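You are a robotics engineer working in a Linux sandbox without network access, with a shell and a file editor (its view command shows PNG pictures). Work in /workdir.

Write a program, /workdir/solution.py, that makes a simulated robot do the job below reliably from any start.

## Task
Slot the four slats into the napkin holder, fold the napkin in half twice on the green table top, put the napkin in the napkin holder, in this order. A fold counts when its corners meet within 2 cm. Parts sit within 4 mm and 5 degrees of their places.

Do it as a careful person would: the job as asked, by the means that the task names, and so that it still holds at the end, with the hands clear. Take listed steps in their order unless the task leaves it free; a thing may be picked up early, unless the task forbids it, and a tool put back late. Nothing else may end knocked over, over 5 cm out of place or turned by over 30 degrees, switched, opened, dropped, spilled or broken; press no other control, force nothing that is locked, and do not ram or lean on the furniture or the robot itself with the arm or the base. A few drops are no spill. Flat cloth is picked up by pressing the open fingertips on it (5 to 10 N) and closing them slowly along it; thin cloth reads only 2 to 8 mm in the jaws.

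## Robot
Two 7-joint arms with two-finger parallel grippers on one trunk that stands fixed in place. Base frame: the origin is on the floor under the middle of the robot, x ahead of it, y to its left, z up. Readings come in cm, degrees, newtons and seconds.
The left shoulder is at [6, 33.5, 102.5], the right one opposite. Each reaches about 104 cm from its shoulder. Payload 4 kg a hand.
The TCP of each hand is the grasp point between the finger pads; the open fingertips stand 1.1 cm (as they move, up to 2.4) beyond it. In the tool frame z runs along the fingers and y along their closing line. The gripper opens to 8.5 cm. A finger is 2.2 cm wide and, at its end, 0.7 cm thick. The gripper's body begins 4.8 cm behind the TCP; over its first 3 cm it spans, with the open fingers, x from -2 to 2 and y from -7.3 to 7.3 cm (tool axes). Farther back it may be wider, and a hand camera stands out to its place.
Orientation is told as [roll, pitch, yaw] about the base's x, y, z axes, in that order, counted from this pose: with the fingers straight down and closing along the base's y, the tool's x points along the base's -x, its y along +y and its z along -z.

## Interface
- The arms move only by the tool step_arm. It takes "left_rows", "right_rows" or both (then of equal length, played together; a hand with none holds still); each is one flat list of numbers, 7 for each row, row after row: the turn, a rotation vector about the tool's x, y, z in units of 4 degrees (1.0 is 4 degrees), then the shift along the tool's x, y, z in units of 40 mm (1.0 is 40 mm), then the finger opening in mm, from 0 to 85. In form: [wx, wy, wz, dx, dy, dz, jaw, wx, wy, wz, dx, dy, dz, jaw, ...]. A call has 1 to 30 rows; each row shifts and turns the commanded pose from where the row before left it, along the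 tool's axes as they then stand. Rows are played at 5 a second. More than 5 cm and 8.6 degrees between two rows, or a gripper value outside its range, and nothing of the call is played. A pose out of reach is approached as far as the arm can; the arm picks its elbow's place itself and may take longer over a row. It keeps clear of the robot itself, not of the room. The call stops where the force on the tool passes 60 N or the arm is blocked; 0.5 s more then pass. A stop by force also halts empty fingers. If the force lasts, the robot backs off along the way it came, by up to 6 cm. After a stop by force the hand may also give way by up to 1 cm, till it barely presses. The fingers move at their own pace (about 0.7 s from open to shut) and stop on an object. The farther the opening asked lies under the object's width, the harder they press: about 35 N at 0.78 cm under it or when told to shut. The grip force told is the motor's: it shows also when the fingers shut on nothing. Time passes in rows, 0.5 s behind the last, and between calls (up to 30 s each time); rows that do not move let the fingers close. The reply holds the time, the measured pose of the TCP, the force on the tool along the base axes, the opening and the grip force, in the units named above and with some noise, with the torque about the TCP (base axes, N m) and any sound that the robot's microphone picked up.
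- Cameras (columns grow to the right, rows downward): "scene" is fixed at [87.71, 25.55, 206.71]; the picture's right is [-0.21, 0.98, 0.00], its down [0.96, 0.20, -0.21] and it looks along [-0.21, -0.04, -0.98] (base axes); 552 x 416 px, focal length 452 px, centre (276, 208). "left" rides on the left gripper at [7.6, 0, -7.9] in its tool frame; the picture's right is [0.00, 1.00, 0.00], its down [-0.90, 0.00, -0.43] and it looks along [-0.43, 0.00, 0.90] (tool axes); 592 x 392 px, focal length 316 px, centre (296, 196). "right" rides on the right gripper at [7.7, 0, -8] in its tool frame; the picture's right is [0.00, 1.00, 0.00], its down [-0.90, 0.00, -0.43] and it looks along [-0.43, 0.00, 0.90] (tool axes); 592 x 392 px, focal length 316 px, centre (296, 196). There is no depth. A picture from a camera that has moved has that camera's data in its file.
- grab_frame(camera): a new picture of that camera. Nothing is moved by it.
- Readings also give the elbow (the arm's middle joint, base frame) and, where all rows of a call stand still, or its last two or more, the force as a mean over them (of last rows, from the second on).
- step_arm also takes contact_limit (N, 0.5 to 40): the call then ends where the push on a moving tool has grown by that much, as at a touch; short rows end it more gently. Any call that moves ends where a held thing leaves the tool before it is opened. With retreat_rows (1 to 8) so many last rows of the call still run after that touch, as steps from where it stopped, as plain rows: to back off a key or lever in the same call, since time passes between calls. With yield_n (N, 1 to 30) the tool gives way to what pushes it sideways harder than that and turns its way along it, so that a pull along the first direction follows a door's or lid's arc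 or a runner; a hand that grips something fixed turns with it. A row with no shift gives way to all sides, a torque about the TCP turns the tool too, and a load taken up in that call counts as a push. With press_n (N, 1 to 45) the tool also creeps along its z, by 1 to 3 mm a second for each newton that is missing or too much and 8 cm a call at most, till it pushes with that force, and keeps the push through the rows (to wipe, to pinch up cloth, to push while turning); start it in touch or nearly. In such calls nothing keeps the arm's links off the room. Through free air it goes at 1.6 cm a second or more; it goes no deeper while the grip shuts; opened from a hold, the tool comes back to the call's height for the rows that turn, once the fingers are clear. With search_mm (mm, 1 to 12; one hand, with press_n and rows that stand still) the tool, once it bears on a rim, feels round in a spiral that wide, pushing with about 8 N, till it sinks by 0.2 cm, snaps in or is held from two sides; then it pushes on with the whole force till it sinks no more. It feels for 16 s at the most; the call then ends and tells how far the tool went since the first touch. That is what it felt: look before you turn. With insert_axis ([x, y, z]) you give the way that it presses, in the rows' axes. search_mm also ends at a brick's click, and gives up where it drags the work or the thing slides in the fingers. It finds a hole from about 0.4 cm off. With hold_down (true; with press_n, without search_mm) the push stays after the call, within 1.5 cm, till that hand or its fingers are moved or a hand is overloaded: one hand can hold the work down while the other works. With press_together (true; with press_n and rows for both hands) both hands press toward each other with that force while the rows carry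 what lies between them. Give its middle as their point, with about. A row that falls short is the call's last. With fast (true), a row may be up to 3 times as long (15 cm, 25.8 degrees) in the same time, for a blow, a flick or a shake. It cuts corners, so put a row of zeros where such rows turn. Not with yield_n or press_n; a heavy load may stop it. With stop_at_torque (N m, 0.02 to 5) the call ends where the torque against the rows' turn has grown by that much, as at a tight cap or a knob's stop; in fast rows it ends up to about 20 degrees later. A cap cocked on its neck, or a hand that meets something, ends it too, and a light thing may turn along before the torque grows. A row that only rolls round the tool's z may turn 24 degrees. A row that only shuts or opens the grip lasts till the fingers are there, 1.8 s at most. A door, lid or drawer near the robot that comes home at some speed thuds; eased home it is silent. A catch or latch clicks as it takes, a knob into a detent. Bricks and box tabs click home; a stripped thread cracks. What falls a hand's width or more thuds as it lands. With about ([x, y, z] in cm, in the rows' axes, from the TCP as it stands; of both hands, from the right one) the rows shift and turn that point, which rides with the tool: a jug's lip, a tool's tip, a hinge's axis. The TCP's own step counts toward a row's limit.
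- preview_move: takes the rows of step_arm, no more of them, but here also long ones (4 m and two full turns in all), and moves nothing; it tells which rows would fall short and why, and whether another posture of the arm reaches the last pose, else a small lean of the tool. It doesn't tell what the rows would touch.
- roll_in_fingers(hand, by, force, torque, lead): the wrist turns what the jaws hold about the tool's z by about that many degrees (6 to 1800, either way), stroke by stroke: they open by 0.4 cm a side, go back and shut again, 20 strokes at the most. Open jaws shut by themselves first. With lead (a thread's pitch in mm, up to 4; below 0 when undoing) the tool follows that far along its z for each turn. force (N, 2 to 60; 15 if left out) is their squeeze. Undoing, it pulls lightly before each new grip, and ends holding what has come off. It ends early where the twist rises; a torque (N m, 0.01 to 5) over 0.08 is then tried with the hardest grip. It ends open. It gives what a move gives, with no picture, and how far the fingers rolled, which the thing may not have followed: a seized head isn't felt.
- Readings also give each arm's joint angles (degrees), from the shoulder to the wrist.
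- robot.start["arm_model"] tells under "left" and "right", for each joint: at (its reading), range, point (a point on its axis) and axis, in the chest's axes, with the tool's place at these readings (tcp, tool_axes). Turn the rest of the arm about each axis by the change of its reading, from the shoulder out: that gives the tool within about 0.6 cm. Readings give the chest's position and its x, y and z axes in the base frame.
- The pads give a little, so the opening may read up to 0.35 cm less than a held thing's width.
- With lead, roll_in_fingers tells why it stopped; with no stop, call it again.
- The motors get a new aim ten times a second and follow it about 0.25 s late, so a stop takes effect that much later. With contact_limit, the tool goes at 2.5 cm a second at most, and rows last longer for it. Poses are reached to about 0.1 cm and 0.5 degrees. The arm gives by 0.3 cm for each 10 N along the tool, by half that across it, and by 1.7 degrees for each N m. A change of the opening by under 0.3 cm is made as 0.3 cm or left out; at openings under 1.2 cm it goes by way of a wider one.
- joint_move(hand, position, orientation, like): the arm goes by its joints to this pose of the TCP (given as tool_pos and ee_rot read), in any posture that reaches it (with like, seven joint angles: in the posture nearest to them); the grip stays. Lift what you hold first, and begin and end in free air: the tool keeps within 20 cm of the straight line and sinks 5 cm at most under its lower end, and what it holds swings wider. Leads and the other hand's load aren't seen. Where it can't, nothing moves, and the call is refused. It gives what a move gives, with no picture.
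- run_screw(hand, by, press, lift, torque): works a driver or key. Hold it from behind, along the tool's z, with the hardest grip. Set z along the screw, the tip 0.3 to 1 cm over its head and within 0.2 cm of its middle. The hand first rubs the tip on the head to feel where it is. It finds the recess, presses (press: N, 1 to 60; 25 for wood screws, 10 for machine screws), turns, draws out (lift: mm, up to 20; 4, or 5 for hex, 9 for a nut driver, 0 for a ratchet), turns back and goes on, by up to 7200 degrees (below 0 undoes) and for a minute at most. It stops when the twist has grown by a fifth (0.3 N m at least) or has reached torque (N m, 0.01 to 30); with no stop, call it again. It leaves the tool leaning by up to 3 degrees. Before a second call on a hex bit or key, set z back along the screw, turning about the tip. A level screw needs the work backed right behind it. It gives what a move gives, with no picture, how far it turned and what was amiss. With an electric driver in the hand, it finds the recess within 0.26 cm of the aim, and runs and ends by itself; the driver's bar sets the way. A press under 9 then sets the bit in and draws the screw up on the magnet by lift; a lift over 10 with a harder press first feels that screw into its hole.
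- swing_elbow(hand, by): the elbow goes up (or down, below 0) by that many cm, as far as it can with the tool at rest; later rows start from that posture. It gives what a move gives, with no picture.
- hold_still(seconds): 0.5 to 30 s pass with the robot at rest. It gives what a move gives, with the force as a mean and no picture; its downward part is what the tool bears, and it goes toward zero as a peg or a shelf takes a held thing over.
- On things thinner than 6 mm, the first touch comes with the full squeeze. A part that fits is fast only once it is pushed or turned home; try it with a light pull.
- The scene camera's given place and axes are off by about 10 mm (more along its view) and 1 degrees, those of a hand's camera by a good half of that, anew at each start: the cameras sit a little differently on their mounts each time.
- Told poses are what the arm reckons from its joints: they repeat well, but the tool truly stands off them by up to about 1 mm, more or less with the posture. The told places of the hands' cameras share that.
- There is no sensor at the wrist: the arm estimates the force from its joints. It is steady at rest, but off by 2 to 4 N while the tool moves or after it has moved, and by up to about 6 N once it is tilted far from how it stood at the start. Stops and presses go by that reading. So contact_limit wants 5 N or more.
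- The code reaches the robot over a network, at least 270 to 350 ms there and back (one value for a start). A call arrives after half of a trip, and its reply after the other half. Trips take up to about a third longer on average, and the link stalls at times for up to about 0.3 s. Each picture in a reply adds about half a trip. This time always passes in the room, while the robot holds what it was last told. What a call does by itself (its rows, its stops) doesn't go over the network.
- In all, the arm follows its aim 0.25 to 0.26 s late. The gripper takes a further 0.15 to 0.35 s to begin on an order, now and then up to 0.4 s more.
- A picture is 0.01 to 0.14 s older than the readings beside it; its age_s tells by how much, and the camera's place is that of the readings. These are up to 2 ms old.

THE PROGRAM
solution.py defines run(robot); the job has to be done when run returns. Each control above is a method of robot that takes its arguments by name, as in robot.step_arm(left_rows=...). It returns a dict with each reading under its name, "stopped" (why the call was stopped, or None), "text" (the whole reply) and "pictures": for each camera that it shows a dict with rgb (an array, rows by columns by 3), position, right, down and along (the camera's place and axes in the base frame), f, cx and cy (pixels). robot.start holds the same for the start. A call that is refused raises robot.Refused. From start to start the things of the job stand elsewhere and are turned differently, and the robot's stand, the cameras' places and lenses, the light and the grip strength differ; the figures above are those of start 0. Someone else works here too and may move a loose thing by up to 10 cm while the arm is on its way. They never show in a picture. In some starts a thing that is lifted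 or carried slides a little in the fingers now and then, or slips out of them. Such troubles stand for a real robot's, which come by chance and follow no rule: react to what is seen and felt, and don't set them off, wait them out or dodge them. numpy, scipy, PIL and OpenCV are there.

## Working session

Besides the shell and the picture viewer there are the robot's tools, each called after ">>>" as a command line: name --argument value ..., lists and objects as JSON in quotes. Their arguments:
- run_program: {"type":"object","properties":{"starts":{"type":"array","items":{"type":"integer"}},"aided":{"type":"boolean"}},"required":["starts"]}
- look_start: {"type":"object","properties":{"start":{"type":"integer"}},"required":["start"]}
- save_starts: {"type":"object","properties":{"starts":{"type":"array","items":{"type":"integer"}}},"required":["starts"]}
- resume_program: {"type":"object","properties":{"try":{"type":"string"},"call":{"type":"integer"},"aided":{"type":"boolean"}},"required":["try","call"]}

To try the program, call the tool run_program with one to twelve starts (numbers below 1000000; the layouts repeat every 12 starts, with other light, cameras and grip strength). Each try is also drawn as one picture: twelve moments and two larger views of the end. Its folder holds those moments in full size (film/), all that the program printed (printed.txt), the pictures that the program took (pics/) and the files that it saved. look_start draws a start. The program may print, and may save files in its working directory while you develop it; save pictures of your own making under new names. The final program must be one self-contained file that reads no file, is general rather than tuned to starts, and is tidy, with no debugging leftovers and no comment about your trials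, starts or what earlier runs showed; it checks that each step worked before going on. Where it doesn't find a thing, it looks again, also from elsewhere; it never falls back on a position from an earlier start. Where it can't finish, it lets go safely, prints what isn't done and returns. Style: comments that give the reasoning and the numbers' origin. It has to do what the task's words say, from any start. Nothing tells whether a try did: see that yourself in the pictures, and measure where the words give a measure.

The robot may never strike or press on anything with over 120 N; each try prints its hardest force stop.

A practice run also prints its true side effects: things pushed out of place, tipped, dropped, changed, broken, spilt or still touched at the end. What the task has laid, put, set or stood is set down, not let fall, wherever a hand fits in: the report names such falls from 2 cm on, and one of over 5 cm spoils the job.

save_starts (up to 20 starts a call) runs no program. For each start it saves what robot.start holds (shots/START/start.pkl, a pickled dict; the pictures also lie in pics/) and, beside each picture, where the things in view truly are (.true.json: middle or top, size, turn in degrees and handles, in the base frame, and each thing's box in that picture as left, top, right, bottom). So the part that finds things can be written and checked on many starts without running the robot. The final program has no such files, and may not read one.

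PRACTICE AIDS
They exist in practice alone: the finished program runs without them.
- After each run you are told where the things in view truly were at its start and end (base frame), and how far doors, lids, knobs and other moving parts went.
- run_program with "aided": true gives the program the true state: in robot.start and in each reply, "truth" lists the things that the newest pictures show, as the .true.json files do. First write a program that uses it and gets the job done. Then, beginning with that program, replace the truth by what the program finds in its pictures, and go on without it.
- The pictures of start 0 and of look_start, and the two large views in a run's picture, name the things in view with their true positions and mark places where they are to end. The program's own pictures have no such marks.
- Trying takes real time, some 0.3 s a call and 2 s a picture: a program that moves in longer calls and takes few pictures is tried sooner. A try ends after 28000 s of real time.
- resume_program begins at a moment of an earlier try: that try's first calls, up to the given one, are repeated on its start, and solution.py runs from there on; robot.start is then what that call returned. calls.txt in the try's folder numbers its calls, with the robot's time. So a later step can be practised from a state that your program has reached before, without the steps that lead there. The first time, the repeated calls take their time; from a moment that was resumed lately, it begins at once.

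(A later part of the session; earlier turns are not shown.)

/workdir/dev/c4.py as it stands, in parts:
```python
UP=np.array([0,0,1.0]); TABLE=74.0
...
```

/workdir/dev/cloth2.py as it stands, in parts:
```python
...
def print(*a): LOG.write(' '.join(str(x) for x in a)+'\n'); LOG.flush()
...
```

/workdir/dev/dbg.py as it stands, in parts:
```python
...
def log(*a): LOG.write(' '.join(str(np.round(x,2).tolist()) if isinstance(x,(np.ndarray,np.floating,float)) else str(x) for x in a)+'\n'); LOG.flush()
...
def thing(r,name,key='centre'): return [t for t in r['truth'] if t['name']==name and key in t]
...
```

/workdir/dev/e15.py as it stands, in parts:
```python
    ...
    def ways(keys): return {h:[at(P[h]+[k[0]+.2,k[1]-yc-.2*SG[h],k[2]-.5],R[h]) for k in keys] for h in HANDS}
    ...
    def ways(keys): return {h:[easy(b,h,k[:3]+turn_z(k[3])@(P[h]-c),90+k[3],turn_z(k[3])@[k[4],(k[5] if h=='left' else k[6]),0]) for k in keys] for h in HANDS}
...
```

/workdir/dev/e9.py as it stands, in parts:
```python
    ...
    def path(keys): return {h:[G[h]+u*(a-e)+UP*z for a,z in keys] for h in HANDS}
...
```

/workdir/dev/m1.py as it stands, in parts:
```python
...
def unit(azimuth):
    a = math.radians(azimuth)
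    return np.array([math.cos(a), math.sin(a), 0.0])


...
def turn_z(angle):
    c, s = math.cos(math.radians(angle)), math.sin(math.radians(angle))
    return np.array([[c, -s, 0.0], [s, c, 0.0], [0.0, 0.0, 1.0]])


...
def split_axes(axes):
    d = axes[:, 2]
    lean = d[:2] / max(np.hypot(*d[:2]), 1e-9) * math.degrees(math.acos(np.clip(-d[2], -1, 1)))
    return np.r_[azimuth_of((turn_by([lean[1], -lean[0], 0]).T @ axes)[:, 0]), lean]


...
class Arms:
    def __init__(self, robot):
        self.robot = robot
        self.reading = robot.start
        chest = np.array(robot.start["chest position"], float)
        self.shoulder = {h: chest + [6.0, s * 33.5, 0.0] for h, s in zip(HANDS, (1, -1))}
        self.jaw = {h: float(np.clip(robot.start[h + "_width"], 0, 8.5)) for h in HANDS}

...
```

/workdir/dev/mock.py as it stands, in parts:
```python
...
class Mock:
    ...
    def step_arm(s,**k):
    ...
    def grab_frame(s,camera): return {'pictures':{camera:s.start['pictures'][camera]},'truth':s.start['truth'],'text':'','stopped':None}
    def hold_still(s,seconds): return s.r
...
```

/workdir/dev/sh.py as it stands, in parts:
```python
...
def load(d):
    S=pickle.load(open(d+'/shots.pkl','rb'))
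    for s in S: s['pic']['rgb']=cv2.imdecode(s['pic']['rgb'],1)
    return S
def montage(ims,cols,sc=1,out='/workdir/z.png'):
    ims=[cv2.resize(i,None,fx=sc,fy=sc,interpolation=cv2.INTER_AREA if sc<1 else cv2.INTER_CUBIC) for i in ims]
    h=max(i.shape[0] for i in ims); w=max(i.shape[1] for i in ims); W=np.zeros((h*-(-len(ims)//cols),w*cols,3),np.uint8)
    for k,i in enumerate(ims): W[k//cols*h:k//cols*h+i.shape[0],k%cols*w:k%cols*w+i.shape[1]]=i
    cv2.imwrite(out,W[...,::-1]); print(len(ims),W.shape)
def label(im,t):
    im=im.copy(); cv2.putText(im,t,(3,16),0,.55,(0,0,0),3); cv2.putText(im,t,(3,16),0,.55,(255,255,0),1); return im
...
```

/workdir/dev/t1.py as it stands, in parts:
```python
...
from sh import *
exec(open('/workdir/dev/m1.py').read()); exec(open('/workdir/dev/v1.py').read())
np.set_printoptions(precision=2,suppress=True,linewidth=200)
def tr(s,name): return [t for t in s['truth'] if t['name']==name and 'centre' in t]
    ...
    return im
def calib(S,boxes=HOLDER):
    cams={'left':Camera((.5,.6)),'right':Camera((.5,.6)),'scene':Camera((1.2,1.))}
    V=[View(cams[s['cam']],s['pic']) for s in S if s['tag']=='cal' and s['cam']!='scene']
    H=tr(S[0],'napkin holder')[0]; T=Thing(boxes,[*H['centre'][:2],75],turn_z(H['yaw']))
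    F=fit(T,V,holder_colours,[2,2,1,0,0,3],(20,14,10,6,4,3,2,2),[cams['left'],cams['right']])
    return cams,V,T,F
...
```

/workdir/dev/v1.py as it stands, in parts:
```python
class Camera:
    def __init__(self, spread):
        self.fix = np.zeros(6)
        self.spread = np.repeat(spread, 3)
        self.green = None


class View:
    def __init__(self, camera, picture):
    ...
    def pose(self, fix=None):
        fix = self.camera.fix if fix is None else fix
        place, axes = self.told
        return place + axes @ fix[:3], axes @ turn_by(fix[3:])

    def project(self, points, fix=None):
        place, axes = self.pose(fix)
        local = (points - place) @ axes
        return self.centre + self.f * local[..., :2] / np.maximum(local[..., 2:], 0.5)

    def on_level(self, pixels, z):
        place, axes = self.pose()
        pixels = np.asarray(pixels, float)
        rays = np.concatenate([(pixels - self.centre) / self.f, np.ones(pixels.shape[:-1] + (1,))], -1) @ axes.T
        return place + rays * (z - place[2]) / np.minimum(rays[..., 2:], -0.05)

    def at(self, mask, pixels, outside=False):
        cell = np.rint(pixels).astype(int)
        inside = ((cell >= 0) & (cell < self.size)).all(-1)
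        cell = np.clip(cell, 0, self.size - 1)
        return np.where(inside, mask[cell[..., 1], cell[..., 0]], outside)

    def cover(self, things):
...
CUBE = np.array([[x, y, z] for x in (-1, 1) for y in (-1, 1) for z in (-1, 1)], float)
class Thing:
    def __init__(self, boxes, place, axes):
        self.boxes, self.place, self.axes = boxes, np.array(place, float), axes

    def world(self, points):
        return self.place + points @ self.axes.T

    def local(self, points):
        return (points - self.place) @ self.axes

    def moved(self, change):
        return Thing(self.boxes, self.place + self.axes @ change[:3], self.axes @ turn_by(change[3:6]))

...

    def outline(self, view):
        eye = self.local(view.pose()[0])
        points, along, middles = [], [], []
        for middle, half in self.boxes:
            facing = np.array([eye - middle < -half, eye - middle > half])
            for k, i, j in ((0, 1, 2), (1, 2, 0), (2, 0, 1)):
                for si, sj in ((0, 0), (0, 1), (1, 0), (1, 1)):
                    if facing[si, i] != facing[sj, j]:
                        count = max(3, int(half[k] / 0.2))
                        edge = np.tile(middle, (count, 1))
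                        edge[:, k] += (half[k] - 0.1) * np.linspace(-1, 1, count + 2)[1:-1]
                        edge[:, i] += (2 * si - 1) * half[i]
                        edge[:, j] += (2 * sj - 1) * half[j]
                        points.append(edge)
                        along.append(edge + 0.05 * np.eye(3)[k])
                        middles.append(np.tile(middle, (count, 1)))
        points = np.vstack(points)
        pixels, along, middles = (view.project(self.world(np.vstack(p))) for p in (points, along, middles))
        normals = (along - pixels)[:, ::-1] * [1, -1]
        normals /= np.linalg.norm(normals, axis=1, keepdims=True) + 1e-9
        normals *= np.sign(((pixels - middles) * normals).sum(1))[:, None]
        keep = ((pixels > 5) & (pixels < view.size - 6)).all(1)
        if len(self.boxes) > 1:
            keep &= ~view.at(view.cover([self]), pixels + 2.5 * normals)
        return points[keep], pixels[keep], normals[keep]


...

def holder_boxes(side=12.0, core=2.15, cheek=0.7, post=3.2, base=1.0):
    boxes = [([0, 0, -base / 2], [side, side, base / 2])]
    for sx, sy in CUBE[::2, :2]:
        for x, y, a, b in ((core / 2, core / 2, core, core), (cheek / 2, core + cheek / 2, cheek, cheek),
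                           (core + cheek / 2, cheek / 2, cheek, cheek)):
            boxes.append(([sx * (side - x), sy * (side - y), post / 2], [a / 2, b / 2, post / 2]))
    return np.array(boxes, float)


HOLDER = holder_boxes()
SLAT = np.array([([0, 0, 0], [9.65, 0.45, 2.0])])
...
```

```bash
cd /workdir; python3 - <<'EOF'
s=open('dev/v1.py').read()
s=s.replace('''    def project(self, points, fix=None):''','''    def tool(self):
        axes = self.told[1] @ CAMERA_AXES.T
        return self.told[0] - axes @ CAMERA_PLACE, axes

    def project(self, points, fix=None):''')
s='''CAMERA_PLACE = np.array([7.65, 0.0, -7.94])
CAMERA_AXES = np.array([[0, -0.9026, -0.4306], [1, 0, 0], [0, -0.4306, 0.9026]])
'''+s
a=s.index('    def outline(self, view):'); b=s.index('def holder_boxes')
s=s[:a]+'''    def edges(self, eye):
        for middle, half in self.boxes:
            facing = np.array([eye - middle < -half, eye - middle > half])
            for k, i, j in ((0, 1, 2), (1, 2, 0), (2, 0, 1)):
                for si, sj in ((0, 0), (0, 1), (1, 0), (1, 1)):
                    if facing[si, i] != facing[sj, j]:
                        out = np.zeros(3)
                        out[[i, j]] = 2 * si - 1, 2 * sj - 1
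                        along = np.eye(3)[k] * (half[k] - 0.2)
                        yield middle + out * half - along, middle + out * half + along, out

    def outline(self, view):
        rows = []
        for start, end, out in self.edges(self.local(view.pose()[0])):
            length = np.linalg.norm(end - start)
            points = np.linspace(start, end, max(4, int(length / 0.4)))
            rows.append([points, points + 0.05 * (end - start) / length, points + 0.05 * out])
        points = np.concatenate(rows, axis=1)
        pixels, along, outward = view.project(self.world(points))
        normals = (along - pixels)[:, ::-1] * [1, -1]
        normals /= np.linalg.norm(normals, axis=1, keepdims=True) + 1e-9
        normals *= np.sign(((outward - pixels) * normals).sum(1))[:, None]
        keep = ((pixels > 5) & (pixels < view.size - 6)).all(1)
        if len(self.boxes) > 1:
            keep &= ~view.at(view.cover([self]), pixels + 2.5 * normals)
        return points[0, keep], pixels[keep], normals[keep]


class Holder(Thing):
    weight = 0.05
    @staticmethod
    def colours(view):
        return view.wood, view.green


class Slat(Thing):
    weight = 0.2
    boxes = np.array([([0, 0, 0], [9.65, 0.45, 2.0])])
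    @staticmethod
    def colours(view):
        return view.red, ~view.red & ~view.dark


class OpenFingers(Thing):
    weight = 2.0
    boxes = ()

    def edges(self, eye):
        for side in (1, -1):
            yield from np.array([([-1.02, 4.25, -1.2], [-1.02, 4.25, 0.4], [-1, -1, 0]),
                                 ([-0.55, 4.25, 0.91], [0.55, 4.25, 0.91], [0, -1, 1]),
                                 ([1.1, 4.94, 0.1], [1.1, 4.94, 0.55], [1, 1, 0]),
                                 ([1.0, 4.45, 0.79], [1.0, 4.8, 0.79], [1, 0, 1])]) * [1, side, 1]

    @staticmethod
    def colours(view):
        return ~view.green & ~view.wood & ~view.red, view.green


def find_edges(view, pixels, normals, inner, outer, reach):
    steps = np.arange(-reach - 3, reach + 3.5)
    line = pixels[:, None] + steps[:, None] * normals[:, None]
    inside, outside = view.at(inner, line), view.at(outer, line)
    crossing = inside[:, 1:-5] & inside[:, 2:-4] & outside[:, 5:-1] & outside[:, 6:]
    cost = np.where(crossing, np.abs(steps[3:-3]), np.inf)
    found = np.isfinite(cost.min(1))
    offset = steps[3:-3][cost.argmin(1)]
    fine = np.arange(-3.5, 3.6, 0.5)
    for _ in range(3):
        line = (pixels[:, None] + (offset[:, None] + fine)[..., None] * normals[:, None]).astype(np.float32)
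        colour = cv2.remap(view.rgb, line[..., 0], line[..., 1], cv2.INTER_LINEAR, borderMode=cv2.BORDER_REPLICATE)
        near, far = colour[:, :3].mean(1), colour[:, -3:].mean(1)
        mid = (near + far) / (np.linalg.norm(near + far, axis=1, keepdims=True) + 1e-6)
        axis = near - far - SHADE[inner is view.red or inner is view.wood] * mid * ((near - far) * mid).sum(1, keepdims=True)
        share = ((colour - far[:, None]) * axis[:, None]).sum(2) / (((near - far) * axis).sum(1)[:, None] + 1e-6)
        offset = offset + np.clip(0.5 * share[:, 3:-3].sum(1) - 2.25, -1.5, 1.5)
    return found, offset

SHADE=[0,1]
def fit(thing, views, freedom, reaches=(12, 8, 5, 3, 2, 2), cameras=(), fixed=()):
    spread = np.concatenate([freedom] + [c.spread for c in cameras])
    free = np.flatnonzero(spread)
    x = np.concatenate([np.zeros(6)] + [c.fix for c in cameras])
    for reach in reaches:
        matches, totals = [], []
        for view, other in [(v, None) for v in views] + list(fixed):
            shape = other or thing.moved(x)
            points, pixels, normals = shape.outline(view)
            found, offset = np.zeros(0, bool), np.zeros(0)
            if len(points):
                found, offset = find_edges(view, pixels, normals, *shape.colours(view), reach)
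            matches.append((view, other, points[found], normals[found], ((pixels * normals).sum(1) + offset)[found]))
            totals.append(len(points))
        trust = np.concatenate([np.full(len(m[2]), (m[1] or thing).weight) for m in matches])

        def misfit(x):
            moved = thing.moved(x)
            fixes = {c: x[6 + 6 * i:12 + 6 * i] for i, c in enumerate(cameras)}
            return [(v.project((other or moved).world(p), fixes.get(v.camera)) * n).sum(1) - edge
                    for v, other, p, n, edge in matches]

        for _ in range(2):
            error = np.concatenate(misfit(x))
            slope = np.array([np.concatenate(misfit(x + 0.01 * np.eye(len(x))[i])) - error for i in free]).T / 0.01
            weight = trust / (1 + (error / (0.3 * reach)) ** 2)
            normal = slope.T @ (slope * weight[:, None]) + np.diag(spread[free] ** -2.0)
            x[free] -= np.linalg.solve(normal, slope.T @ (weight * error) + x[free] / spread[free] ** 2)
        for i, camera in enumerate(cameras):
            camera.fix = x[6 + 6 * i:12 + 6 * i].copy()
    fitted = thing.moved(x)
    fitted.support = np.array([(np.abs(e) < 1.5).sum() / max(n, 1) for e, n in zip(misfit(x), totals)])
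    fitted.doubt = np.zeros(len(x)); fitted.doubt[free] = np.sqrt(np.diag(np.linalg.inv(normal)))
    fitted.change = x[:6]; fitted.matches = matches; fitted.error = misfit(x)
    return fitted


'''+s[b:s.index('HOLDER = ')]+'Holder.boxes = holder_boxes()\n'
s=s.replace('''    def __init__(self, boxes, place, axes):
        self.boxes, self.place, self.axes = boxes, np.array(place, float), axes''','''    def __init__(self, place, axes):
        self.place, self.axes = np.array(place, float), axes''').replace("return Thing(self.boxes, self.place +","return type(self)(self.place +")
open('dev/v1.py','w').write(s)
s=open('dev/t1.py').read()
s=s[:s.index('def calib')]+'''def calib(S):
    cams={'left':Camera((.5,.6)),'right':Camera((.5,.6)),'scene':Camera((1.2,1.))}
    V=[View(cams[s['cam']],s['pic']) for s in S if s['tag']=='cal' and s['cam']!='scene']
    H=tr(S[0],'napkin holder')[0]; T=Holder([*H['centre'][:2],75],turn_z(H['yaw']))
    F=fit(T,V,[2,2,1,0,0,3],(30,22,14,10,6,4,3,2,2),[cams['left'],cams['right']],[(v,OpenFingers(*v.tool())) for v in V])
    return cams,V,T,F
'''
open('dev/t1.py','w').write(s)
EOF
cat > /tmp/f.py <<'EOF'
exec(open('/workdir/dev/t1.py').read())
xj=pickle.load(open('/tmp/joint.pkl','rb'))
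for i,d in enumerate(sorted(glob.glob('/workdir/runs/017*'))):
    S=load(d); t=time.time(); cams,V,T,F=calib(S); y=xj[5+i*39:]
    print(d[-2:],F.change[[0,1,2,5]],'sup',F.support[:8].min().round(2),F.support[8:].mean().round(2),cams['left'].fix-y[:6],cams['right'].fix-y[6:12],'%.1fs'%(time.time()-t))
    for s in S:
        if s['cam']!='scene' and s['tag'] in('gripped','hover','low') and s['pose'][s['cam']][2]>.5:
            v=View(cams[s['cam']],s['pic']); p,R=v.tool(); t=min(tr(s,'side slat'),key=lambda t:np.linalg.norm(np.array(t['centre'])-p)); h=split_axes(R)[0]; u=unit(h)
            u=np.cross(UP:=np.array([0,0,1.]),R[:,1]); u/=np.linalg.norm(u); n=-R[:,1]; A=np.c_[u,n,np.cross(u,n)]
            rel=(np.array(t['centre'])-p)@A
            if s['tag']=='gripped': rel0=rel*[1,0,1]; A0=R.T@A; skip=t['tilt']>5
            if skip: continue
            G=Slat(p+R@A0@rel0,R@A0); f=fit(G,[v],[.5,.2,.5,0,4,.5])
            if s['tag']=='gripped': c0=f.change
            out=f"   {s['tag'][:3]} true {(rel-rel0)[[0,2]]} {t['tilt']} fit {f.change[[0,2,4]]} rel {(f.change-c0)[[0,2,4]]} lat {f.change[[1,5]]} sup {f.support[0]:.2f}"
            if s['tag']!='gripped':
                H=tr(s,'napkin holder')[0]; HT=Holder([*H['centre'][:2],F.place[2]],turn_z(H['yaw']+F.change[5])); g=fit(HT,[v],[1,1,0,0,0,2]); out+=f" H {(g.place-HT.place)@A[:,:2]} {g.change[5]:.2f} s{g.support[0]:.2f}"
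            if i in(0,1,5): print(out)
EOF
python3 /tmp/f.py
```

```text
12 [-0.03 -0.05  0.09 -0.22] sup 0.79 0.64 [-0.01  0.   -0.01 -0.02  0.04 -0.1 ] [-0.01  0.02 -0.02  0.11  0.03 -0.02] 0.8s
   gri true [0. 0.] 0 fit [0.01 0.09 0.11] rel [0. 0. 0.] lat [-0.  -0.1] sup 0.45
   hov true [ 0.07 -0.47] 4 fit [ 0.05 -0.1  -0.29] rel [ 0.04 -0.19 -0.4 ] lat [-0.    0.06] sup 0.64 H [0.04 0.01] 0.10 s0.51
   low true [ 0.06 -0.39] 3 fit [ 0.06 -0.13 -0.48] rel [ 0.05 -0.22 -0.59] lat [-0.    0.05] sup 0.66 H [0.05 0.01] 0.03 s0.51
   gri true [0. 0.] 0 fit [-0.07  0.05  0.08] rel [0. 0. 0.] lat [-0.02  0.05] sup 0.65
   hov true [-0.03  0.06] 0 fit [-0.07  0.01 -0.05] rel [ 0.01 -0.03 -0.13] lat [-0.    0.02] sup 0.74 H [-0.01  0.04] -0.37 s0.23
   low true [-0.08  0.05] 0 fit [-0.1   0.06 -0.28] rel [-0.03  0.02 -0.36] lat [-0. -0.] sup 0.70 H [-0.25  0.03] -0.53 s0.24
   gri true [0. 0.] 0 fit [-0.02  0.04 -0.06] rel [0. 0. 0.] lat [-0. -0.] sup 0.45
   hov true [ 0.07 -0.29] 3 fit [-0.02 -0.06 -0.54] rel [ 0.01 -0.1  -0.48] lat [-0.01  0.02] sup 0.72 H [-0.13 -0.2 ] -0.11 s0.28
   low true [ 0.04 -0.32] 3 fit [-0.02 -0.07 -0.88] rel [ 0.01 -0.11 -0.82] lat [-0.01  0.05] sup 0.70 H [-0.17 -0.16] -0.37 s0.28
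   gri true [0. 0.] 0 fit [-0.03  0.11 -0.06] rel [0. 0. 0.] lat [ 0.01 -0.19] sup 0.41
   hov true [-0.03 -0.18] 2 fit [ 0.03 -0.04 -0.22] rel [ 0.06 -0.15 -0.17] lat [-0.    0.04] sup 0.66 H [-0.24  0.08] 0.94 s0.37
   low true [ 0.02 -0.22] 2 fit [ 0.03 -0.08 -0.5 ] rel [ 0.06 -0.18 -0.44] lat [-0.    0.04] sup 0.62 H [-0.26  0.05] 0.96 s0.39
14 [-0.    0.07 -0.05 -0.09] sup 0.72 0.69 [-0.01  0.03 -0.01  0.1   0.03  0.  ] [-0.01  0.02 -0.01  0.11  0.04 -0.05] 0.7s
   gri true [0. 0.] 0 fit [-0.05 -0.09  0.03] rel [0. 0. 0.] lat [-0.    0.17] sup 0.42
   hov true [-0.1  -0.01] 1 fit [-0.1   0.06 -0.18] rel [-0.05  0.16 -0.21] lat [ 0.02 -0.04] sup 0.67 H [ 0.06 -0.09] -0.13 s0.67
   low true [-0.03  0.02] 0 fit [-0.06 -0.05  0.26] rel [-0.01  0.04  0.23] lat [-0.    0.07] sup 0.68 H [ 0.04 -0.03] -0.22 s0.55
   gri true [0. 0.] 1 fit [-0.17  0.03  0.73] rel [0. 0. 0.] lat [-0.01 -0.15] sup 0.62
   hov true [-0.07 -0.06] 1 fit [-0.13  0.03  1.1 ] rel [ 0.04 -0.    0.37] lat [ 0.01 -0.08] sup 0.71 H [-0.05  0.15] 0.24 s0.62
   low true [-0.08 -0.03] 0 fit [-0.14  0.02  0.96] rel [ 0.03 -0.01  0.24] lat [ 0.01 -0.07] sup 0.70 H [-0.05  0.16] 0.03 s0.58
   gri true [0. 0.] 0 fit [-0.11 -0.    0.4 ] rel [0. 0. 0.] lat [ 0.01 -0.08] sup 0.43
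   hov true [-0.13 -0.03] 0 fit [-0.1   0.11  0.79] rel [0.   0.12 0.39] lat [ 0.02 -0.14] sup 0.65 H [-0.17 -0.11] -0.37 s0.37
   low true [-0.1  -0.01] 0 fit [-0.09 -0.06  0.39] rel [ 0.02 -0.06 -0.01] lat [ 0.01 -0.05] sup 0.65 H [-0.22 -0.07] -0.71 s0.28
   gri true [0. 0.] 0 fit [-0.07 -0.03  0.27] rel [0. 0. 0.] lat [-0.01  0.06] sup 0.58
   hov true [0.02 0.03] 0 fit [-0.06 -0.04  0.38] rel [ 0.01 -0.01  0.11] lat [-0.    0.08] sup 0.68 H [-0.26 -0.1 ] 0.85 s0.29
   low true [ 0.01 -0.04] 1 fit [-0.06 -0.04  0.37] rel [ 0.01 -0.01  0.1 ] lat [-0.    0.09] sup 0.65 H [-0.25 -0.1 ] 0.89 s0.31
   gri true [0. 0.] 0 fit [-0.01 -0.01  0.59] rel [0. 0. 0.] lat [ 0.02 -0.06] sup 0.42
   hov true [ 0.1  -0.45] 5 fit [ 0.05 -0.12 -0.68] rel [ 0.06 -0.1  -1.27] lat [-0.03  0.22] sup 0.58 H [-0.03  0.05] 0.53 s0.29
   low true [ 0.1  -0.52] 4 fit [ 0.03 -0.06 -0.68] rel [ 0.04 -0.04 -1.27] lat [-0.02  0.06] sup 0.60 H [-0.27  0.04] 0.89 s0.33
15 [-0.03  0.02 -0.06 -0.56] sup 0.82 0.71 [-0.01  0.02 -0.01  0.09  0.03  0.  ] [-0.    0.02 -0.01  0.08  0.   -0.05] 0.8s
16 [-0.02 -0.02  0.    0.41] sup 0.78 0.74 [-0.01 -0.01 -0.   -0.04  0.01 -0.05] [-0.02  0.02 -0.02  0.08  0.05 -0.06] 0.8s
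19 [-0.04  0.07  0.03  0.3 ] sup 0.82 0.64 [ 0.01 -0.   -0.01 -0.04 -0.04  0.  ] [-0.01 -0.01 -0.01 -0.04  0.03 -0.01] 0.8s
21 [ 0.03 -0.03 -0.02 -0.44] sup 0.8 0.71 [-0.06  0.    0.03 -0.02  0.18 -0.05] [-0.01 -0.   -0.   -0.02  0.04  0.03] 0.9s
   gri true [0. 0.] 0 fit [ 0.02 -0.06 -0.44] rel [0. 0. 0.] lat [0.01 0.22] sup 0.48
   hov true [ 0.12 -0.39] 3 fit [ 0.08 -0.23  0.84] rel [ 0.06 -0.16  1.28] lat [ 0.09 -0.07] sup 0.57 H [ 0.01 -0.  ] 0.17 s0.53
   low true [ 0.12 -0.3 ] 3 fit [ 0.09 -0.29  0.04] rel [ 0.07 -0.23  0.48] lat [ 0.07 -0.05] sup 0.61 H [-0.04  0.  ] 0.25 s0.55
   gri true [0. 0.] 0 fit [ 0.18 -0.1   0.92] rel [0. 0. 0.] lat [ 0.04 -0.06] sup 0.69
   gri true [0. 0.] 0 fit [ 0.07 -0.05  0.72] rel [0. 0. 0.] lat [0.03 0.01] sup 0.47
   hov true [ 0.11 -0.06] 0 fit [ 0.17 -0.26  0.58] rel [ 0.1  -0.21 -0.14] lat [ 0.07 -0.04] sup 0.70 H [-0.02 -0.08] 0.29 s0.39
   low true [ 0.03 -0.05] 0 fit [ 0.13 -0.27  0.73] rel [ 0.06 -0.22  0.01] lat [ 0.08 -0.09] sup 0.71 H [-0.01  0.06] 0.34 s0.60
   gri true [0. 0.] 0 fit [ 0.12 -0.15  0.85] rel [0. 0. 0.] lat [ 0.06 -0.13] sup 0.45
```

```bash
cd /workdir; cat > /tmp/g.py <<'EOF'
exec(open('/workdir/dev/t1.py').read())
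ims=[]
for d in sorted(glob.glob('/workdir/runs/017*'))[:2]:
    S=load(d); cams,V,T,F=calib(S)
    for s in [s for s in S if s['tag']=='hover' and s['cam']!='scene'][2:]:
        v=View(cams[s['cam']],s['pic']); H=tr(s,'napkin holder')[0]; HT=Holder([*H['centre'][:2],F.place[2]],turn_z(H['yaw']+F.change[5])); g=fit(HT,[v],[1,1,0,0,0,2])
        im=v.rgb.astype(np.uint8).copy()
        for q,e in zip(v.project(g.world(g.matches[0][2])),g.error[0]): cv2.circle(im,tuple(np.rint(q).astype(int)),1,(0,255,255) if abs(e)<.5 else (0,0,255) if abs(e)<1.5 else (255,0,255),-1)
        ims.append(label(im,str(g.change[[0,1,5]])+str(g.doubt[[0,1,5]])))
montage(ims,3,.9)
EOF
python3 /tmp/g.py
```

```text
6 (706, 1599, 3)
```

View /workdir/z.png

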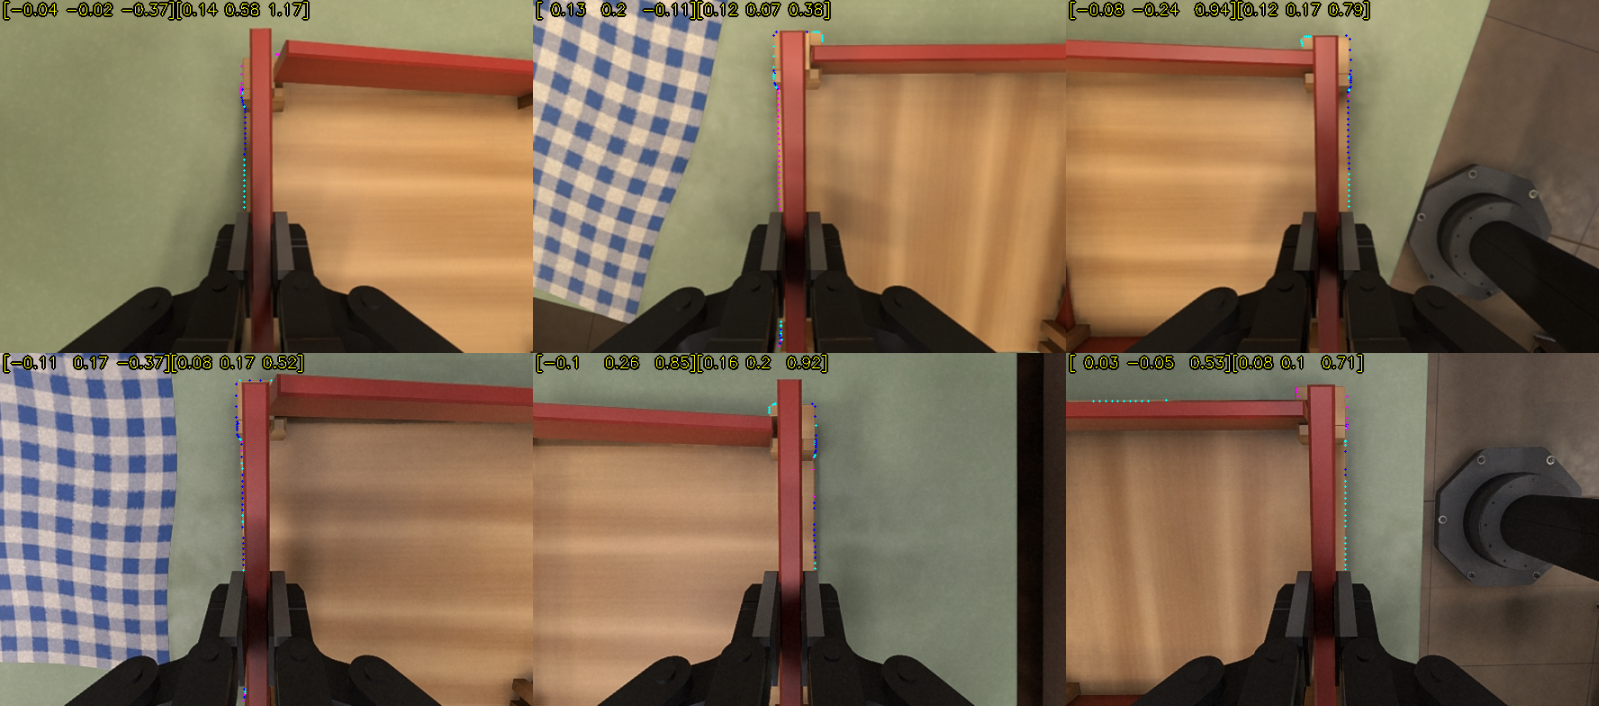

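```bash
cd /workdir; cat > /tmp/h.py <<'EOF'
exec(open('/workdir/dev/t1.py').read())
def boxes(g):
    side,po,post,core,cw,cl,base,ch=g
    B=[([0,0,-base/2],[side,side,base/2])]
    for sx,sy in CUBE[::2,:2]:
        for x0,x1,y0,y1,h in((core,po,core,po,post),(po-cw,po,core-cl,core,ch),(core-cl,core,po-cw,po,ch)):
            B.append(([sx*(x0+x1)/2,sy*(y0+y1)/2,h/2],[(x1-x0)/2,(y1-y0)/2,h/2]))
    return np.array(B,float)
g=np.array([12,12,3.2,9.85,.7,.7,1,3.2]); D=[]
for d in sorted(glob.glob('/workdir/runs/017*')):
    S=load(d); cams,V,T,F=calib(S); D+=[(v,F) for v in V]
    if d[-2:]=='15':
        D+=[(View(cams[s['cam']],s['pic']),F) for s in S[:28] if s['tag'] in('done','hover','low','over','near','lifted') and s['cam']!='scene' and s['pose'][s['cam']][0][1]<10]
print(len(D))
for it in range(3):
    Holder.boxes=B0=boxes(g); rows=[]; E=[]
    for v,F in D:
        f=fit(F,[v],[.1,.1,.07,0,0,.15],(4,2,2)); _,_,p,n,e=f.matches[0]
        k=np.argmin([np.abs((np.abs(p-m)-h).max(1))+9*((np.abs(np.abs(p-m)-h)<1e-6).sum(1)<2) for m,h in B0],axis=0); co=(p-B0[k,0])/B0[k,1]
        def r(g,c=np.zeros(6)): B=boxes(g); return (v.project(f.moved(c).world(B[k,0]+co*B[k,1]))*n).sum(1)-e
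        r0=r(g); Jg=np.array([(r(g+.01*q)-r0)/.01 for q in np.eye(8)]).T; Jp=np.array([(r(g,.01*q)-r0)/.01 for q in np.eye(6)[[0,1,2,5]]]).T
        w=1/(1+(r0/.7)**2); A=Jp.T@(Jp*w[:,None])+np.eye(4)*10
        P=lambda M:M-Jp@np.linalg.solve(A,Jp.T@(M.T*w).T)
        rows.append((Jg.T@(P(Jg)*w[:,None]),Jg.T@(w*P(r0)))); E.append(r0)
    N=sum(a for a,b in rows)+np.diag([1e7,1,1,1,1,1,1e7,1]); g=g-np.linalg.solve(N,sum(b for a,b in rows)); print(g,1.48*np.median(np.abs(np.concatenate(E))),np.sqrt(np.diag(np.linalg.inv(N))))
EOF
python3 /tmp/h.py
```

```text
57
[12.   11.89  3.09  9.84  0.97  0.75  1.    3.12] 0.475535107862695 [0.   0.01 0.02 0.02 0.15 0.02 0.   0.02]
[12.   11.85  3.16  9.72  0.85  0.66  1.    3.18] 0.3142627165411557 [0.   0.   0.01 0.02 0.11 0.02 0.   0.01]
[12.   11.83  3.2   9.59  0.79  0.55  1.    3.23] 0.29710242106648593 [0.   0.   0.01 0.02 0.1  0.02 0.   0.01]
```

```bash
cd /workdir; cat > /tmp/i.py <<'EOF'
exec(open('/workdir/dev/t1.py').read())
def boxes():
    B=[([0,0,-.5],[12,12,.5])]; core,po,cw,cl=9.75,11.85,.7,.7
    for sx,sy in CUBE[::2,:2]:
        for x0,x1,y0,y1 in((core,po,core,po),(po-cw,po,core-cl,core),(core-cl,core,po-cw,po)):
            B.append(([sx*(x0+x1)/2,sy*(y0+y1)/2,1.6],[(x1-x0)/2,(y1-y0)/2,1.6]))
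    return np.array(B,float)
Holder.boxes=boxes(); ims=[]
def plan(v,H,c,z,r=2.2,res=.01):
    g=np.mgrid[-r:r:res,-r:r:res].transpose(1,2,0)+c; P=H.world(np.dstack([g,np.full(g.shape[:2],z)])); px=v.project(P).astype(np.float32)
    im=cv2.remap(v.rgb,px[...,0],px[...,1],cv2.INTER_CUBIC).clip(0,255).astype(np.uint8)
    for t in(9.05,9.75,10.45,11.85):
        for ax in(0,1):
            k=int((np.sign(c[ax])*t-c[ax]+r)/res)
            if ax: im[::6,k]=(0,255,255)
            else: im[k,::6]=(0,255,255)
    return im
d='/workdir/runs/017_start15'; S=load(d); cams,V,T,F=calib(S)
for s in [s for s in S[:28] if s['tag'] in('hover','low','near') and s['cam']!='scene' and s['pose'][s['cam']][0][1]<10][:4]:
    v=View(cams[s['cam']],s['pic']); f=fit(F,[v],[.1,.1,.07,0,0,.15],(4,2,2)); c=np.sign(f.local(v.on_level([296,80],78))[:2])*10.45; ims.append(label(plan(v,f,c,3.2),s['tag']))
for d in('017_start16','017_start19'):
  S=load('/workdir/runs/'+d); cams,V,T,F=calib(S)
  for s in [s for s in S if s['tag']=='done'][:2]:
    v=View(cams[s['cam']],s['pic']); f=fit(F,[v],[.1,.1,.07,0,0,.15],(4,2,2)); c=np.sign(f.local(v.on_level([296,80],78))[:2])*10.45; ims.append(label(plan(v,f,c,3.2),s['tag']))
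S=load('/workdir/runs/017_start19'); s=[s for s in S if s['tag']=='rack' and s['cam']=='left'][-1]; ims.append(s['pic']['rgb'][:,80:520])
montage(ims,3,1)
EOF
python3 /tmp/i.py
```

```text
9 (1320, 1320, 3)
```

View /workdir/z.png

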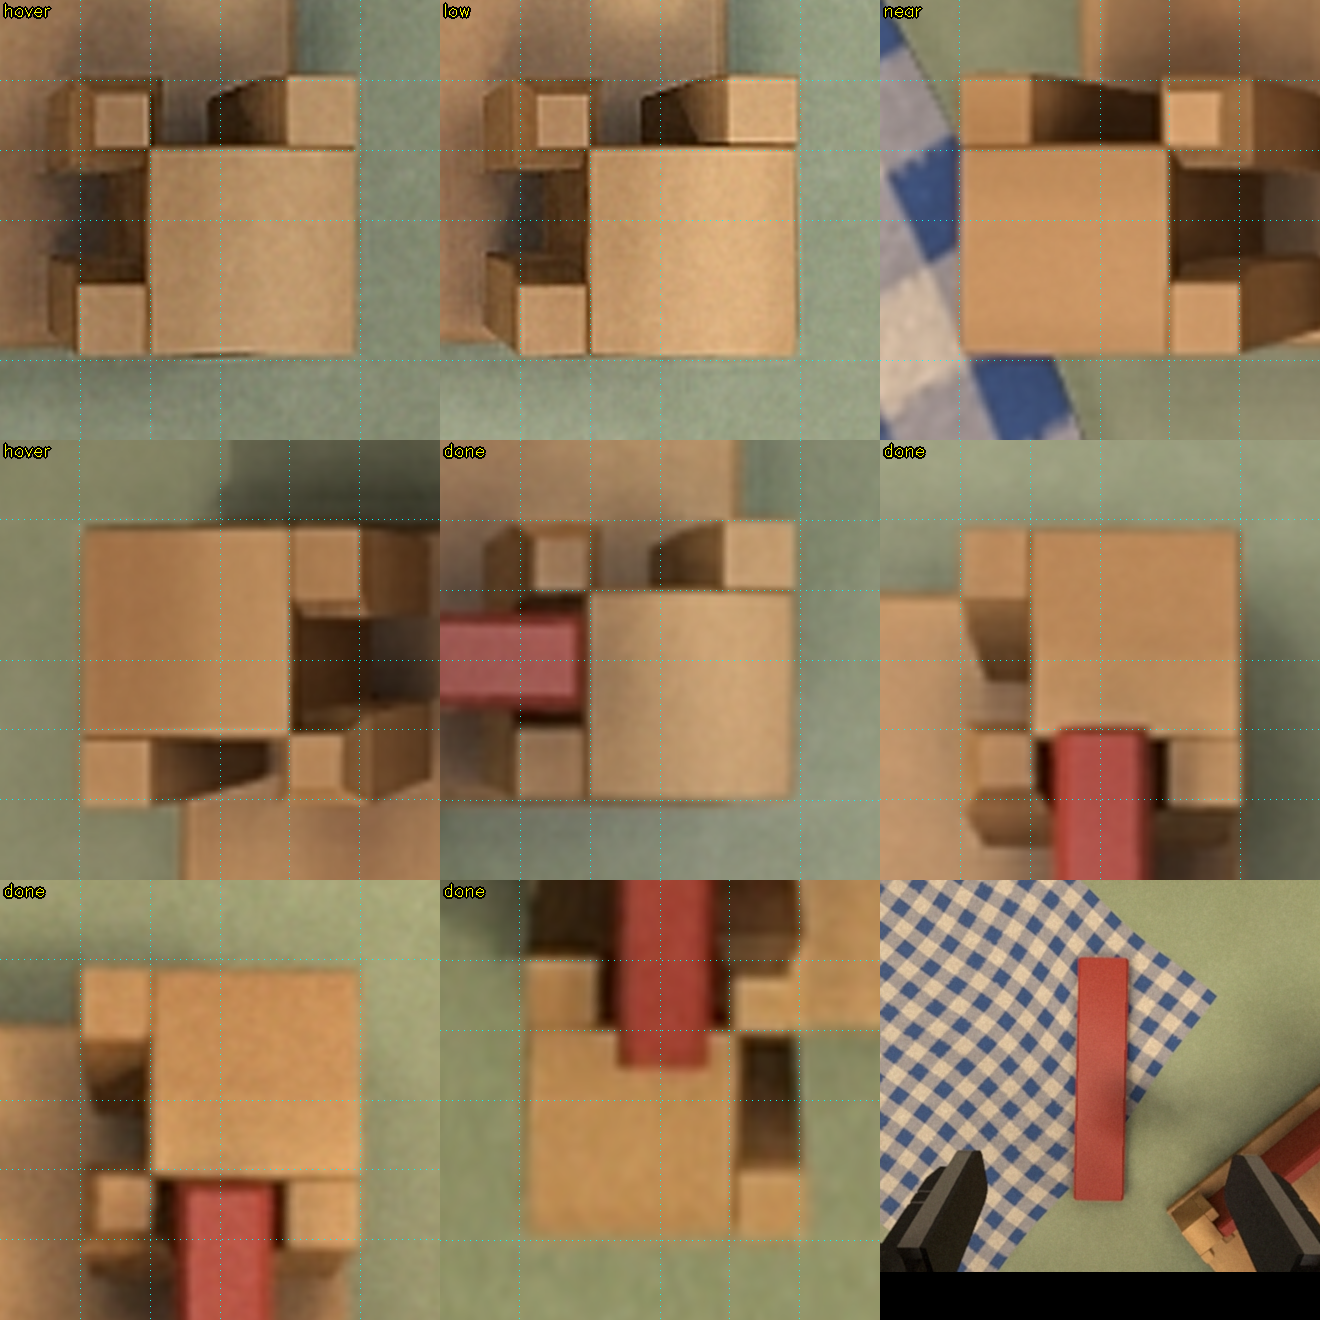

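```bash
mkdir -p /workdir/src; cd /workdir; cat > src/a_head.py <<'EOF'
"""Slot four slats into the napkin holder, fold the napkin twice, lay it in the holder."""
import itertools
import math

import cv2
import numpy as np
from scipy.spatial.transform import Rotation

HANDS = ("left", "right")
OTHER = {"left": "right", "right": "left"}
SIDE = {"left": 1, "right": -1}
UP = np.array([0.0, 0.0, 1.0])


class Mishap(Exception):
    """A step did not work; the program looks again and goes on from what it sees."""


class GiveUp(Exception):
    """The job cannot be finished."""


# ---------------------------------------------------------------- geometry

def unit(azimuth):
    a = math.radians(azimuth)
    return np.array([math.cos(a), math.sin(a), 0.0])


def azimuth_of(v):
    return math.degrees(math.atan2(v[1], v[0]))


def wrap(angle, period=360.0):
    return (angle + period / 2) % period - period / 2


def apart(a, b):
    """Distance seen from above."""
    return np.linalg.norm((np.asarray(a) - b)[..., :2], axis=-1)


def turn_by(rotvec):
    return cv2.Rodrigues(np.radians(np.array(rotvec, float)))[0]


def turn_z(angle):
    return turn_by([0.0, 0.0, angle])


def join_axes(heading, lean_x=0.0, lean_y=0.0):
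    """Tool axes with x towards the heading and the fingers leaning from straight down towards (lean_x, lean_y)."""
    return turn_by([lean_y, -lean_x, 0.0]) @ turn_z(heading) @ np.diag([1.0, -1.0, -1.0])


def split_axes(axes):
    """The inverse of join_axes."""
    d = axes[:, 2]
    lean = d[:2] / max(np.hypot(*d[:2]), 1e-9) * math.degrees(math.acos(np.clip(-d[2], -1, 1)))
    return np.r_[azimuth_of((turn_by([lean[1], -lean[0], 0]).T @ axes)[:, 0]), lean]


def tip_reach(opening):
    """How far the fingertips stand beyond the TCP: they swing on 5.75 cm links, from 1.1 (open) to 2.4 (shut)."""
    return math.sqrt(5.75 ** 2 - (opening / 2 - 0.55) ** 2) - 3.3


def gripper_points(opening):
    """Points on the outside of fingers, body and camera, in the tool's frame, for judging clearance."""
    y, tip = opening / 2, tip_reach(opening)
    profile = [(1.1, y, tip), (1.1, y + 0.75, tip), (1.1, y + 0.75, tip - 1.2), (1.1, y + 1.35, tip - 1.9),
               (1.35, y + 1.35, tip - 3.3), (1.35, y + 3.1, tip - 4.7), (2.0, 7.0, -6.0), (3.8, 4.0, -7.8)]
    rim = np.vstack([np.linspace(a, b, 4) for a, b in zip(profile, profile[1:])])
    camera = np.mgrid[6:9.1:1.5, -4.5:4.6:1.5, -6.5:-6].reshape(3, -1).T
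    return np.vstack([rim * [x, side, 1] for x in (-1, 0, 1) for side in (-1, 1)] + [camera])


# ---------------------------------------------------------------- arms

class Arms:
    """Turns tool poses (place, axes[, opening in cm]) into rows, and tells which poses are in reach."""
    UPPER_ARM, FOREARM, HAND = 42.08, 31.43, 30.95  # lengths between the joints of the arm model

    def __init__(self, robot):
        self.robot = robot
        self.reading = robot.start
        chest = np.array(robot.start["chest position"], float)
        self.shoulder = {h: chest + [6.0, SIDE[h] * 33.5, 0.0] for h in HANDS}
        self.jaw = {h: float(np.clip(robot.start[h + "_width"], 0, 8.5)) for h in HANDS}

    def pose(self, hand):
        turn = Rotation.from_euler("xyz", self.reading[hand + "_ee_rot"], degrees=True).as_matrix()
        return np.array(self.reading[hand + "_tool_pos"], float), turn @ np.diag([-1.0, 1.0, -1.0])

    def width(self, hand):
        return self.reading[hand + "_width"]

    def posture(self, hand, place, axes):
        """Shoulder-to-wrist distance, the three wrist angles and the arm's azimuth, with the elbow up."""
        d = axes[:, 2]
        span = place - self.HAND * d - self.shoulder[hand]
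        stretch = np.linalg.norm(span)
        cosine = (stretch ** 2 + self.FOREARM ** 2 - self.UPPER_ARM ** 2) / (2 * stretch * self.FOREARM)
        slope = math.asin(span[2] / stretch) - math.acos(max(-1.0, min(1.0, cosine)))
        azimuth = azimuth_of(span)
        forearm = unit(azimuth) * math.cos(slope) + UP * math.sin(slope)
        under = unit(azimuth) * math.sin(slope) - UP * math.cos(slope)
        bend = math.degrees(math.acos(max(-1.0, min(1.0, forearm @ d))))
        twist = math.degrees(math.atan2(unit(azimuth + 90) @ d, under @ d))
        roll = math.degrees(math.atan2(forearm @ axes[:, 1], forearm @ axes[:, 0]))
        return stretch, bend, twist, roll, azimuth

    def margin(self, hand, place, axes, *_):
        """Room left to the nearest limit, roughly in cm; a nearly straight wrist counts as one, as it is singular."""
        stretch, bend, twist, roll, _ = self.posture(hand, place, axes)
        return min(73.4 - stretch, stretch - 26, (116 - bend) / 3, (bend - 18) / 3, (135 - abs(twist)) / 8,
                   (170 - abs(roll)) / 5)

    def angles(self, hand, place, axes):
        """Heading and lean, the heading unwound so that the last joint stays within its range on the way."""
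        angles = split_axes(axes)
        *_, roll, azimuth = self.posture(hand, place, axes)
        angles[0] = azimuth + roll + wrap(angles[0] - azimuth - roll)
        return angles

    def between(self, hand, start, goal, share):
        a, b = self.angles(hand, *start[:2]), self.angles(hand, *goal[:2])
        return start[0] + (goal[0] - start[0]) * share, join_axes(*(a + (b - a) * share))

    def rows(self, ways, step):
        """Rows of at most `step` cm and 8 degrees that take the hands through their poses together."""
        state = {h: (*self.pose(h), self.jaw[h]) for h in ways}
        rows = {h: [] for h in ways}
        for k in range(max(map(len, ways.values()))):
            goals = {h: (*way[min(k, len(way) - 1)], state[h][2])[:3] for h, way in ways.items()}
            count = 1
            for h, goal in goals.items():
                change = self.angles(h, *goal[:2]) - self.angles(h, *state[h][:2])
                count = max(count, math.ceil(np.linalg.norm(goal[0] - state[h][0]) / step - 0.02),
                            math.ceil((abs(change[0]) + np.hypot(*change[1:])) / 8 - 0.02))
            for h, goal in goals.items():
                poses = [self.between(h, state[h], goal, i / count) for i in range(count + 1)]
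                for (place, axes), (next_place, next_axes) in zip(poses, poses[1:]):
                    turn = Rotation.from_matrix(axes.T @ next_axes).as_rotvec(degrees=True)
                    rows[h].append([*turn / 4, *(next_place - place) @ axes / 4, goal[2] * 10])
            state = goals
        return rows

    def play(self, rows, **options):
        """Returns whether all rows were played to their end."""
        for first in range(0, len(next(iter(rows.values()))), 30):
            part = {h: r[first:first + 30] for h, r in rows.items()}
            flat = {h + "_rows": [float(x) for row in r for x in row] for h, r in part.items()}
            self.reading = self.robot.step_arm(**flat, **options)
            self.jaw.update({h: r[-1][6] / 10 for h, r in part.items()})
            if self.reading["stopped"] or "out of reach" in self.reading["text"]:
                return False
        return True

    def follow(self, ways, step=4.0, **options):
        if min(self.margin(h, *pose) for h, way in ways.items() for pose in way) < -2:
            raise Mishap("a pose lies out of reach")
        return self.play(self.rows(ways, step), **options)

    def move(self, hand, *way, step=4.0, **options):
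        return self.follow({hand: way}, step, **options)

    def grip(self, hands, *openings, **options):
        return self.play({h: [[0.0] * 6 + [w * 10] for w in openings] for h in hands}, **options)

    def settle(self):
        self.reading = self.robot.hold_still(seconds=0.5)

EOF
cat > src/b_vision.py <<'EOF'

# ---------------------------------------------------------------- pictures

# The hand cameras' told place and axes (right, down, along) in the tool's frame.
CAMERA_PLACE = np.array([7.65, 0.0, -7.94])
CAMERA_AXES = np.array([[0, -0.9026, -0.4306], [1, 0, 0], [0, -0.4306, 0.9026]])
CUBE = np.array(list(itertools.product((-1.0, 1.0), repeat=3)))


def grow(mask, by):
    """Widens a mask by so many cells, or narrows it if `by` is negative."""
    disc = cv2.getStructuringElement(cv2.MORPH_ELLIPSE, (2 * abs(by) + 1,) * 2)
    return (cv2.dilate if by > 0 else cv2.erode)(mask.astype(np.uint8), disc) > 0


def patches(mask, least):
    """The connected patches of at least so many cells, the largest first."""
    count, labels, stats, _ = cv2.connectedComponentsWithStats(mask.astype(np.uint8), connectivity=4)
    return [labels == i for i in sorted(range(1, count), key=lambda i: -stats[i, 4]) if stats[i, 4] >= least]


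def rectangle(points):
    """Middle, sides and turn (within 45 degrees) of the smallest rectangle round the points, seen from above."""
    middle, sides, turn = cv2.minAreaRect(points[:, :2].astype(np.float32))
    if round((turn - wrap(turn, 90)) / 90) % 2:
        sides = sides[::-1]
    return np.r_[middle, points[0, 2]], np.array(sides), wrap(turn, 90)


class Camera:
    """What has been learnt of one camera: how it truly sits on its mount, and how it renders the table's green."""

    def __init__(self, off_cm, off_degrees):
        self.fix = np.zeros(6)
        self.spread = np.repeat([off_cm, off_degrees], 3)
        self.green = None


class View:
    """One picture, with its pixels sorted by colour."""

    def __init__(self, camera, picture):
        self.camera = camera
        self.told = (np.array(picture["position"], float),
                     np.array([picture["right"], picture["down"], picture["along"]], float).T)
        self.f, self.centre = picture["f"], np.array([picture["cx"], picture["cy"]]) - 0.5
        self.rgb = np.asarray(picture["rgb"], np.float32)
        self.size = np.array(self.rgb.shape[1::-1])
        # log(R/G) and log(G/B), counted from those of the table, are free of shading and of the camera's cast.
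        smooth = cv2.GaussianBlur(self.rgb, (0, 0), 0.7) + 4
        tint, bright = np.log(smooth[..., :2] / smooth[..., 1:]), smooth.max(2)
        if camera.green is None:
            lit = tint[(bright > 60) & (tint[..., 1] > 0.08)]
            greenness = lit[:, 1] - 3 * lit[:, 0]
            camera.green = np.median(lit[greenness > np.percentile(greenness, 90)], axis=0)
            for _ in range(3):
                camera.green = np.median(lit[np.linalg.norm(lit - camera.green, axis=1) < 0.07], axis=0)
        # The limits lie midway between the table (0, 0), wood (0.35, 0.15), slats (0.8, -0.1) and blue (-0.2, -0.6).
        a, b = np.moveaxis(tint - camera.green, 2, 0)
        self.green = (np.abs(a) < 0.11) & (b > -0.09 + 0.7 * np.maximum(a, 0)) & (bright > 35)
        self.red = (a - 0.45 * b > 0.45) & (bright > 25)
        self.wood = (a > 0.16) & (b > 0.7 * a - 0.24) & ~self.red & (bright > 45)
        self.blue = (b < -0.38) & (a < 0.05) & (bright > 35)
        self.dark = (bright < 62) & ~self.red & ~self.green

    def pose(self, fix=None):
        fix = self.camera.fix if fix is None else fix
        place, axes = self.told
        return place + axes @ fix[:3], axes @ turn_by(fix[3:])

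    def tool(self):
        """The pose of the tool that carried the camera."""
        axes = self.told[1] @ CAMERA_AXES.T
        return self.told[0] - axes @ CAMERA_PLACE, axes

    def project(self, points, fix=None):
        place, axes = self.pose(fix)
        local = (points - place) @ axes
        return self.centre + self.f * local[..., :2] / np.maximum(local[..., 2:], 0.5)

    def on_level(self, pixels, z):
        """Where the rays of these pixels meet the height z."""
        place, axes = self.pose()
        pixels = np.asarray(pixels, float)
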